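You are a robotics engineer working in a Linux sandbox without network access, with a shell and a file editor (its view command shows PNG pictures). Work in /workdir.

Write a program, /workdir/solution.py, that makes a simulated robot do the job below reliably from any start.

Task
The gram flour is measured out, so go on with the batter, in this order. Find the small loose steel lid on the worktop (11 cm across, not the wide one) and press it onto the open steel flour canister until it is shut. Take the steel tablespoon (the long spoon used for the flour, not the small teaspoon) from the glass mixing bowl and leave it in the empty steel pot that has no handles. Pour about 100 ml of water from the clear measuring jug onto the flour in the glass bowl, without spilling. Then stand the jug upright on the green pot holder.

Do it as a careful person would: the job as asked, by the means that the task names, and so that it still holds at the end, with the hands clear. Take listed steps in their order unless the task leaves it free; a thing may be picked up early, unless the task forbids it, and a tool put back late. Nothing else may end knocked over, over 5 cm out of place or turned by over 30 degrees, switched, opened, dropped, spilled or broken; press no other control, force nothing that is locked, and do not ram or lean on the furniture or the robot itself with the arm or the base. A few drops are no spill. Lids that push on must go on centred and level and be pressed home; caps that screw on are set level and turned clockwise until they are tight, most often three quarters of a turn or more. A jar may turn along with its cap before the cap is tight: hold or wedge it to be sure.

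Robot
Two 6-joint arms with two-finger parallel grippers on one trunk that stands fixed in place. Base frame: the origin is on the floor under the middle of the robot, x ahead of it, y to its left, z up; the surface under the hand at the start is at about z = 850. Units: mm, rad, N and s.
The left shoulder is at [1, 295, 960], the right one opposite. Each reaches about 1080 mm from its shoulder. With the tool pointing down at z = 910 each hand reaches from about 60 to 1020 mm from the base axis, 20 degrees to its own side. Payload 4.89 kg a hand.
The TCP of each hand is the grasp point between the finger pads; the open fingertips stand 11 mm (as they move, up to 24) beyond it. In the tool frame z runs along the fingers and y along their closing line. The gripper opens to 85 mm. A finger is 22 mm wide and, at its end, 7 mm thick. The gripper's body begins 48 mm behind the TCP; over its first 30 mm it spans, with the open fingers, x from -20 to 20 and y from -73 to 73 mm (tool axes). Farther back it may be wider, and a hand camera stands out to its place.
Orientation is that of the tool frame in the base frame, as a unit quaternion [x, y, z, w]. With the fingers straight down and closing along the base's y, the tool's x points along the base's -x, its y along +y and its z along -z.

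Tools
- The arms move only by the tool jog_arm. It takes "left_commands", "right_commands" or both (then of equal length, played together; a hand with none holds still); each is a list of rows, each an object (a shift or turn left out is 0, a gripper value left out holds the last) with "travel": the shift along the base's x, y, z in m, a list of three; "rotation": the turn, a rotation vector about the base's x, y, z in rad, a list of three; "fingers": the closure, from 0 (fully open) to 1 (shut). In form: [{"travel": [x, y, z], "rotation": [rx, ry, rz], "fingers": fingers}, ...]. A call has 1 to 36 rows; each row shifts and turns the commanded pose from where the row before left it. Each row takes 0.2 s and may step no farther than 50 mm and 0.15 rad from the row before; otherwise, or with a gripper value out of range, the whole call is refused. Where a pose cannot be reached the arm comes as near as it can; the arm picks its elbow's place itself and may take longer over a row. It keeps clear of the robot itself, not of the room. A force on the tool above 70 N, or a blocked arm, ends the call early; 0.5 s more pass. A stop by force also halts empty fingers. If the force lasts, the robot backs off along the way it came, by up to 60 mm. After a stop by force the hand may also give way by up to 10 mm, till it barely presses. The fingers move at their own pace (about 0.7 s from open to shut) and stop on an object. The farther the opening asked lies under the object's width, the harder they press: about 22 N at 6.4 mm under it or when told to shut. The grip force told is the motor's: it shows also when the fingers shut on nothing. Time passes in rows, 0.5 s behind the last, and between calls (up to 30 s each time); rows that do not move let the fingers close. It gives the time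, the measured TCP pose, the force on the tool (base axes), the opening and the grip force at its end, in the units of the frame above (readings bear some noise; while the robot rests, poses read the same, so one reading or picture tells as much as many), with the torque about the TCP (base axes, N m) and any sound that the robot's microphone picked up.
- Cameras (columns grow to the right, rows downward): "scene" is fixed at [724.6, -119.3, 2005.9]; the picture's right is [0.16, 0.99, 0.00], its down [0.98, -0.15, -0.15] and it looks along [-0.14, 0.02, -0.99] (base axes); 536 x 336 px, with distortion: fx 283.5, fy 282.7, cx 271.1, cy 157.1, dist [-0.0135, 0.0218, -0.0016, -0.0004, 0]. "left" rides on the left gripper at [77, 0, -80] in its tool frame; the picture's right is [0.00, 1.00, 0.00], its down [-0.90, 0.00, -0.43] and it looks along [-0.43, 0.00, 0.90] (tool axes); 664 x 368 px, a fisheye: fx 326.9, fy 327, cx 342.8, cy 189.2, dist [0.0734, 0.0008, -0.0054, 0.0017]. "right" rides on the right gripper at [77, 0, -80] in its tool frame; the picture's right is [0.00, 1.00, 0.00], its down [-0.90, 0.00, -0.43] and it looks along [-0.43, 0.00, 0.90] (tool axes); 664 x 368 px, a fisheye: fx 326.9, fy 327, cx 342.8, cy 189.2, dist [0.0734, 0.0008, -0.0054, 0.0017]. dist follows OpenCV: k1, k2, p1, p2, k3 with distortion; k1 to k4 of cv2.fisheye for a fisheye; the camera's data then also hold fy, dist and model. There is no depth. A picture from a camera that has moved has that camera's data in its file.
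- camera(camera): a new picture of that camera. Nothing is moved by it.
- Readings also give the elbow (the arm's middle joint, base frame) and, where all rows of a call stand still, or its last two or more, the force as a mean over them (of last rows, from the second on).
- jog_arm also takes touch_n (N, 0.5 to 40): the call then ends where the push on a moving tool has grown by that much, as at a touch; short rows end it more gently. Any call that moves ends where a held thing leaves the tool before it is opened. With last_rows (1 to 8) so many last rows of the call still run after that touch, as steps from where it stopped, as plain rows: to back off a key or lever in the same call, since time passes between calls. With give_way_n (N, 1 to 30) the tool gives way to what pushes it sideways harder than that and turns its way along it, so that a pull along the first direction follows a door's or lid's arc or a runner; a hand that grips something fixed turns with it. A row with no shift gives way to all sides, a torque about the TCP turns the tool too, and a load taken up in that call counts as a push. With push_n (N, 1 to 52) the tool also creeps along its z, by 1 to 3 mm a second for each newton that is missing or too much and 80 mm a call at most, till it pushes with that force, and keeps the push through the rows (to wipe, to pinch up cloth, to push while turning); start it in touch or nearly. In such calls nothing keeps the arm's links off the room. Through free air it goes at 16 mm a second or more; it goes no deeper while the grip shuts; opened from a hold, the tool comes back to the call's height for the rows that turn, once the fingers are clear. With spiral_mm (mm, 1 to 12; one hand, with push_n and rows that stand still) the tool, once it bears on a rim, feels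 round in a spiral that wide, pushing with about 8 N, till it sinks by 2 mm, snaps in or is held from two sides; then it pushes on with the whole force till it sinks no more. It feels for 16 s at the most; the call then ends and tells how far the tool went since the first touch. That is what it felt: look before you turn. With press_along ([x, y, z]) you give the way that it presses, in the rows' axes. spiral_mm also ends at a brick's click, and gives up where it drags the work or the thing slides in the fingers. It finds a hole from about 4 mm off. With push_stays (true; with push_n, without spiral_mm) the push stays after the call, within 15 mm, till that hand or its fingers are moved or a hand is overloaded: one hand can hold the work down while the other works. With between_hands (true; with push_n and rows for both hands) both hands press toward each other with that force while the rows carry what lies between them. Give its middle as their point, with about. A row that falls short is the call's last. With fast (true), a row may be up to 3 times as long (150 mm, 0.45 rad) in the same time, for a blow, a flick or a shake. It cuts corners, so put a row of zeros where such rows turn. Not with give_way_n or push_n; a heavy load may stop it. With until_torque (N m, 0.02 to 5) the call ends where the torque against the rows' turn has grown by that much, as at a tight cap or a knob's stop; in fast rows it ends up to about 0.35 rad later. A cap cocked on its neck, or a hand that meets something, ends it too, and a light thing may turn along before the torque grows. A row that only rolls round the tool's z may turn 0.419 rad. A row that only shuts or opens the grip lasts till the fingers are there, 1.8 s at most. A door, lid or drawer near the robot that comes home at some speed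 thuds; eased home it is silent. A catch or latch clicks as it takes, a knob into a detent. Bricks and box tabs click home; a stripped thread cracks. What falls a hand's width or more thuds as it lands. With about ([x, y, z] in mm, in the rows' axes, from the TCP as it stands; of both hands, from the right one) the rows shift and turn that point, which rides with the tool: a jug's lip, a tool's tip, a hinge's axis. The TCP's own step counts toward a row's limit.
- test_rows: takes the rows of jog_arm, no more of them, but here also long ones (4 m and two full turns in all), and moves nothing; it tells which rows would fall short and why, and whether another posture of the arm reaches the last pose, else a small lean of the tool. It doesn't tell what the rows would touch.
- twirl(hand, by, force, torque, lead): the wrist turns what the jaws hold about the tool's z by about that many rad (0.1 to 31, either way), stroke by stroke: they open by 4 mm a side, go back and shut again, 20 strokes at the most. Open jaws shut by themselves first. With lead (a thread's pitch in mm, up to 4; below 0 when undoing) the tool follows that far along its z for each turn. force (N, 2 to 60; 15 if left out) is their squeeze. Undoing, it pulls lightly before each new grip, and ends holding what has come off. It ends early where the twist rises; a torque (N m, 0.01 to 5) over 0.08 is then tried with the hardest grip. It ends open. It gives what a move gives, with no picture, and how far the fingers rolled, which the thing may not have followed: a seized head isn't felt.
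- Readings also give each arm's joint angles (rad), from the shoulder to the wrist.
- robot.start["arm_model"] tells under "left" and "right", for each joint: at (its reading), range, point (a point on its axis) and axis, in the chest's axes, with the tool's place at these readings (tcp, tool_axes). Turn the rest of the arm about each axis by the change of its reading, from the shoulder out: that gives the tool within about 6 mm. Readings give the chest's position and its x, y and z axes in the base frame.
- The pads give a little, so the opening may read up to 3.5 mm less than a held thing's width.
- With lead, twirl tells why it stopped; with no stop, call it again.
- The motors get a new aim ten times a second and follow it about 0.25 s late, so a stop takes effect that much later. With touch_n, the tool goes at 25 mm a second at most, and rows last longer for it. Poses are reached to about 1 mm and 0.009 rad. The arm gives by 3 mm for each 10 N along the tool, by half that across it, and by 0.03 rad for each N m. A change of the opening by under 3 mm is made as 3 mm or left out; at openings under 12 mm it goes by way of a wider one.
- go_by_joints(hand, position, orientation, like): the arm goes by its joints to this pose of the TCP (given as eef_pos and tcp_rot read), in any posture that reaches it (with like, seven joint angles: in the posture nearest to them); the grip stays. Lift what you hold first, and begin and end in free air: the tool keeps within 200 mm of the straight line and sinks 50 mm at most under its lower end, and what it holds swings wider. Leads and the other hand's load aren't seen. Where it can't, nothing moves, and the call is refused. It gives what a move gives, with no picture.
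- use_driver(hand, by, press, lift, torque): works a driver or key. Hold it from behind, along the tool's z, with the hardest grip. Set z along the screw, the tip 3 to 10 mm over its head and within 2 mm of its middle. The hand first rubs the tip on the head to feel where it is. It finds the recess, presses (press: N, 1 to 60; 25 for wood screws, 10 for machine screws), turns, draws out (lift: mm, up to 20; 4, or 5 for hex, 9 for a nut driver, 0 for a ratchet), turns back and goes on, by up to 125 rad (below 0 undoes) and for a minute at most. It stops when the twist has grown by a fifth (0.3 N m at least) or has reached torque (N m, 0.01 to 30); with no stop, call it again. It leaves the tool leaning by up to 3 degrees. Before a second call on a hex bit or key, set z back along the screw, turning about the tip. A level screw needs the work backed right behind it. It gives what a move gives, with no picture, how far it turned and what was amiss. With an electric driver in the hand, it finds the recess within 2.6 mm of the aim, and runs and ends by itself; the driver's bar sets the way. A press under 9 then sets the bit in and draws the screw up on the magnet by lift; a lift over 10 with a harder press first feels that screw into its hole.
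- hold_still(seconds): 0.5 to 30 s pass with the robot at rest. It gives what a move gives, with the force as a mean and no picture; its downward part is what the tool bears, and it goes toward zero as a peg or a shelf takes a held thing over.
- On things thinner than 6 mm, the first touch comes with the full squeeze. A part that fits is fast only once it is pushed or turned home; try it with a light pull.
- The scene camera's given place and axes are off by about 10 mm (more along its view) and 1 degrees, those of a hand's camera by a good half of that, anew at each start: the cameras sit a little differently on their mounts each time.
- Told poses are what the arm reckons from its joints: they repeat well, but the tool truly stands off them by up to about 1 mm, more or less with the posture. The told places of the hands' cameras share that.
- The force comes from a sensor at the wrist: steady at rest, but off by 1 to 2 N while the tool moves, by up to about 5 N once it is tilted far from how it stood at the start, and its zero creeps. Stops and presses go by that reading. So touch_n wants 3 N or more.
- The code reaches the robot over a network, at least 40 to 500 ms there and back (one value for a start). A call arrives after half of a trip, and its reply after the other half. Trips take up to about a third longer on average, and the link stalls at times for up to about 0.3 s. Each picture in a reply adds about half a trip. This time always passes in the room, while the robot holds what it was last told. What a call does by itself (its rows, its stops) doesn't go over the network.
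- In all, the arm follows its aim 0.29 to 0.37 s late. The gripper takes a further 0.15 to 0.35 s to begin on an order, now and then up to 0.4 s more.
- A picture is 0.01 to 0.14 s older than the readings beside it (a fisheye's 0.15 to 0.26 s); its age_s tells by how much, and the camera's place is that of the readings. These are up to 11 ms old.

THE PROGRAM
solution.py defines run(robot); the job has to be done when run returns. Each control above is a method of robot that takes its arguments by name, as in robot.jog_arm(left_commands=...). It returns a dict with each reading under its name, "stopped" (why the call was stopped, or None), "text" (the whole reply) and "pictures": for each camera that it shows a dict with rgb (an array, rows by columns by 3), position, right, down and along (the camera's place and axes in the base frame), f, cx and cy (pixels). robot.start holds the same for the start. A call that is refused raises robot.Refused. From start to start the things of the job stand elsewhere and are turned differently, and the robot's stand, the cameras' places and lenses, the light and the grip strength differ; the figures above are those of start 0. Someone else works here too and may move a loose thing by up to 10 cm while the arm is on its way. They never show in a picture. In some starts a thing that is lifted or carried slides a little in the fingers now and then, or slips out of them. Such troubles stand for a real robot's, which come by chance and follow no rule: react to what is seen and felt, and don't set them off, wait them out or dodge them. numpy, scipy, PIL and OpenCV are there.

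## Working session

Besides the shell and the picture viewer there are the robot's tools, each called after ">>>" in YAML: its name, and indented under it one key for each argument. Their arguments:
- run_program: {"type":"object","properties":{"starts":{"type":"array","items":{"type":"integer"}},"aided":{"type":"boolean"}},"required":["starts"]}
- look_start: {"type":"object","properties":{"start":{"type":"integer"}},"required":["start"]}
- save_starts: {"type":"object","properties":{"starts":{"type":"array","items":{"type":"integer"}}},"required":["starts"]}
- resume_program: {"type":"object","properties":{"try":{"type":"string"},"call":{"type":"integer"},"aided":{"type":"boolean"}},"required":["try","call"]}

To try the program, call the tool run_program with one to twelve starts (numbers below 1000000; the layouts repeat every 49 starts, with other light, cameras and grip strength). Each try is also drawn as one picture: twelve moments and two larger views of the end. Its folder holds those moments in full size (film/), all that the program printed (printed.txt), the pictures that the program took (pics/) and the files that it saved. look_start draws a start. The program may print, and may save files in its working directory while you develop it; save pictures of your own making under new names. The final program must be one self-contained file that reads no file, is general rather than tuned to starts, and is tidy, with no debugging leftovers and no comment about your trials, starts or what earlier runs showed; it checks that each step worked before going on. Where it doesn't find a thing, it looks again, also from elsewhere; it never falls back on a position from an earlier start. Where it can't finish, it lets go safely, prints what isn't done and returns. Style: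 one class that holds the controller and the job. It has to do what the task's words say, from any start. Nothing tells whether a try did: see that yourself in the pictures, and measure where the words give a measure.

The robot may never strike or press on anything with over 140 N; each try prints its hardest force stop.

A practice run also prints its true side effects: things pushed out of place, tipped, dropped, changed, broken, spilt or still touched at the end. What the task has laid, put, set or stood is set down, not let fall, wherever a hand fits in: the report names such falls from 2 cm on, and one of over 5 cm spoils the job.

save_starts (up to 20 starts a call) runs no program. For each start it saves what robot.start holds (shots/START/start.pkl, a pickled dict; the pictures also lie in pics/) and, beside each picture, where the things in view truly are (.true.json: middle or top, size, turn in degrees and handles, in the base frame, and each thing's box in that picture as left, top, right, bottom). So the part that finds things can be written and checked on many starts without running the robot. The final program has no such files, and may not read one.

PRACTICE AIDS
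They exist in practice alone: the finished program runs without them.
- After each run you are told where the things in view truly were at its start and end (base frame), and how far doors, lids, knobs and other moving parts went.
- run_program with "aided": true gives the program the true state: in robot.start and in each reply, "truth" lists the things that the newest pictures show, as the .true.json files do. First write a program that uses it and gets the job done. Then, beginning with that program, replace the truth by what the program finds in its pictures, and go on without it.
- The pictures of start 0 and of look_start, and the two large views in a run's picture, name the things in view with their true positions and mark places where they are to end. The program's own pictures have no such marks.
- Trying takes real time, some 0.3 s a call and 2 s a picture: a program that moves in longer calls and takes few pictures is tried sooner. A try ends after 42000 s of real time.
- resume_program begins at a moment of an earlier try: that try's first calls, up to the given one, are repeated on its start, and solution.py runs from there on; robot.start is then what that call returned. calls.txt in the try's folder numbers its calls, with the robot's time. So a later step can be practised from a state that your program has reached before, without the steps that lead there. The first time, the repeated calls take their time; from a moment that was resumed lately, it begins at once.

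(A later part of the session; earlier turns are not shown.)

View /tmp/a.png

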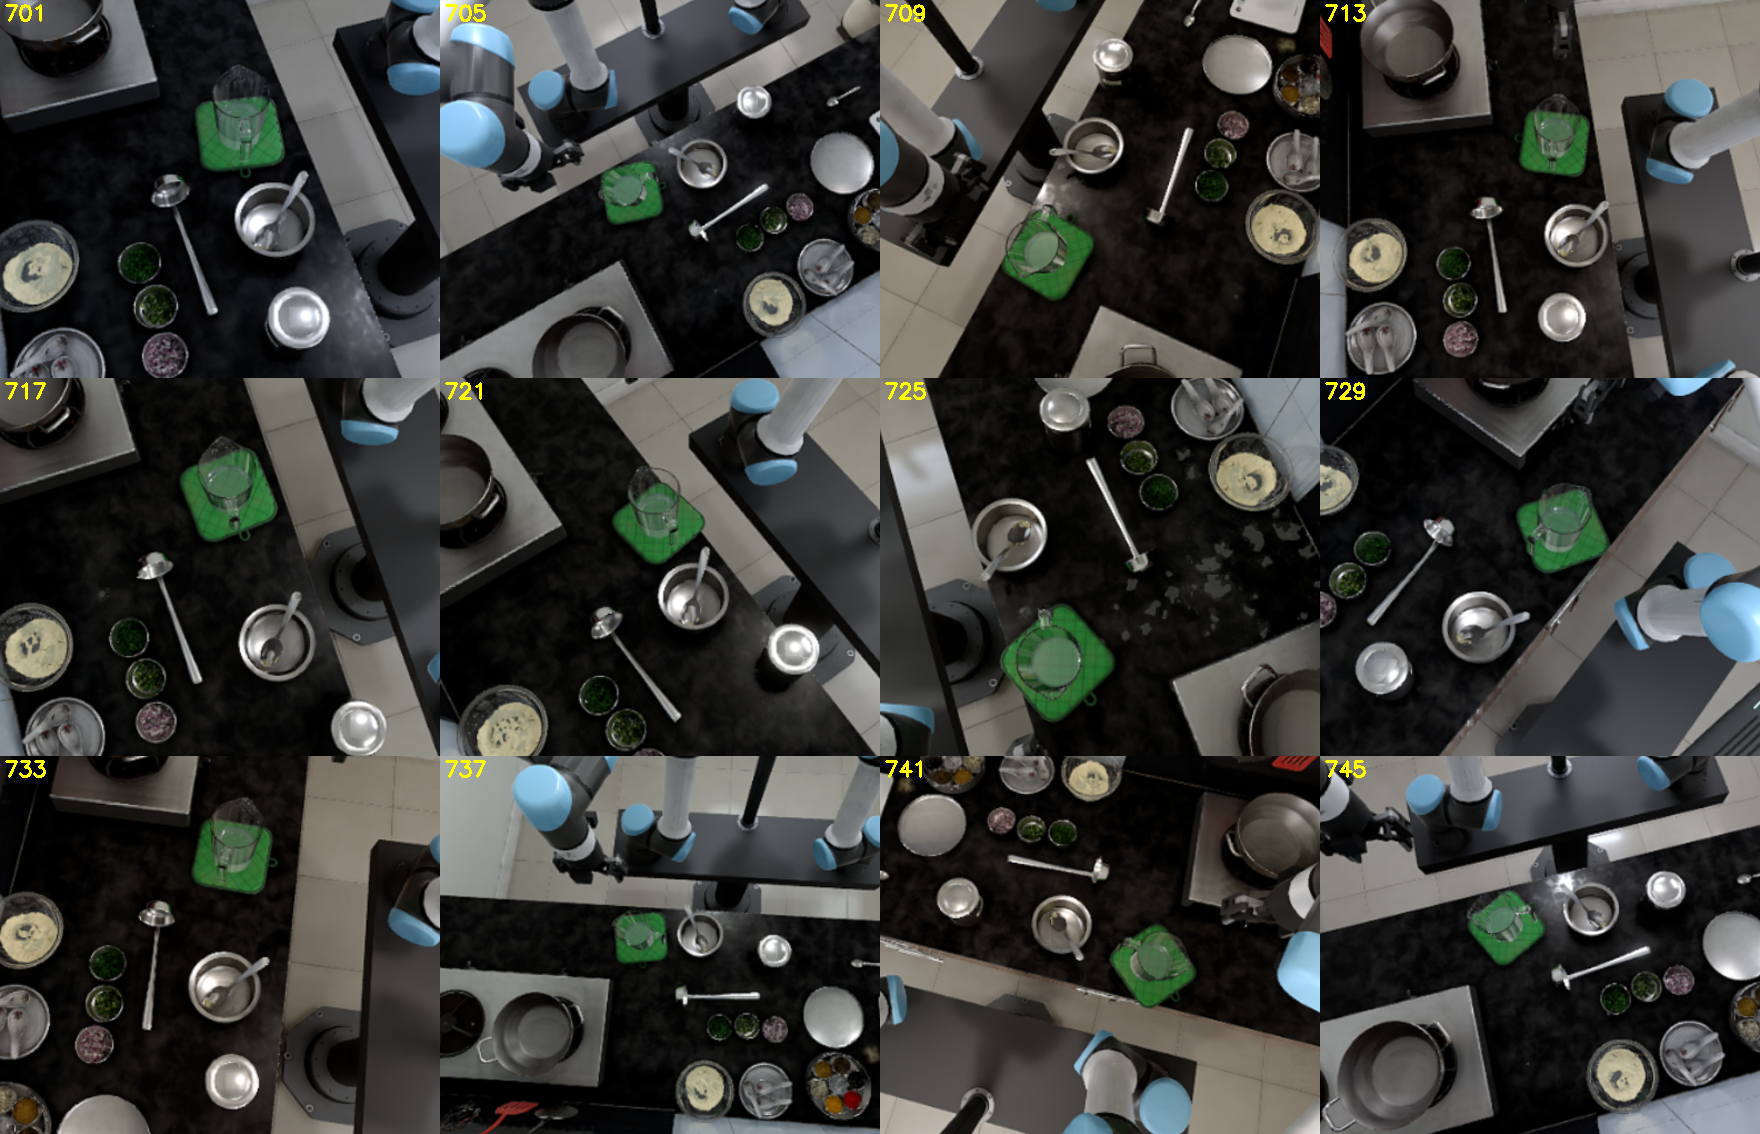

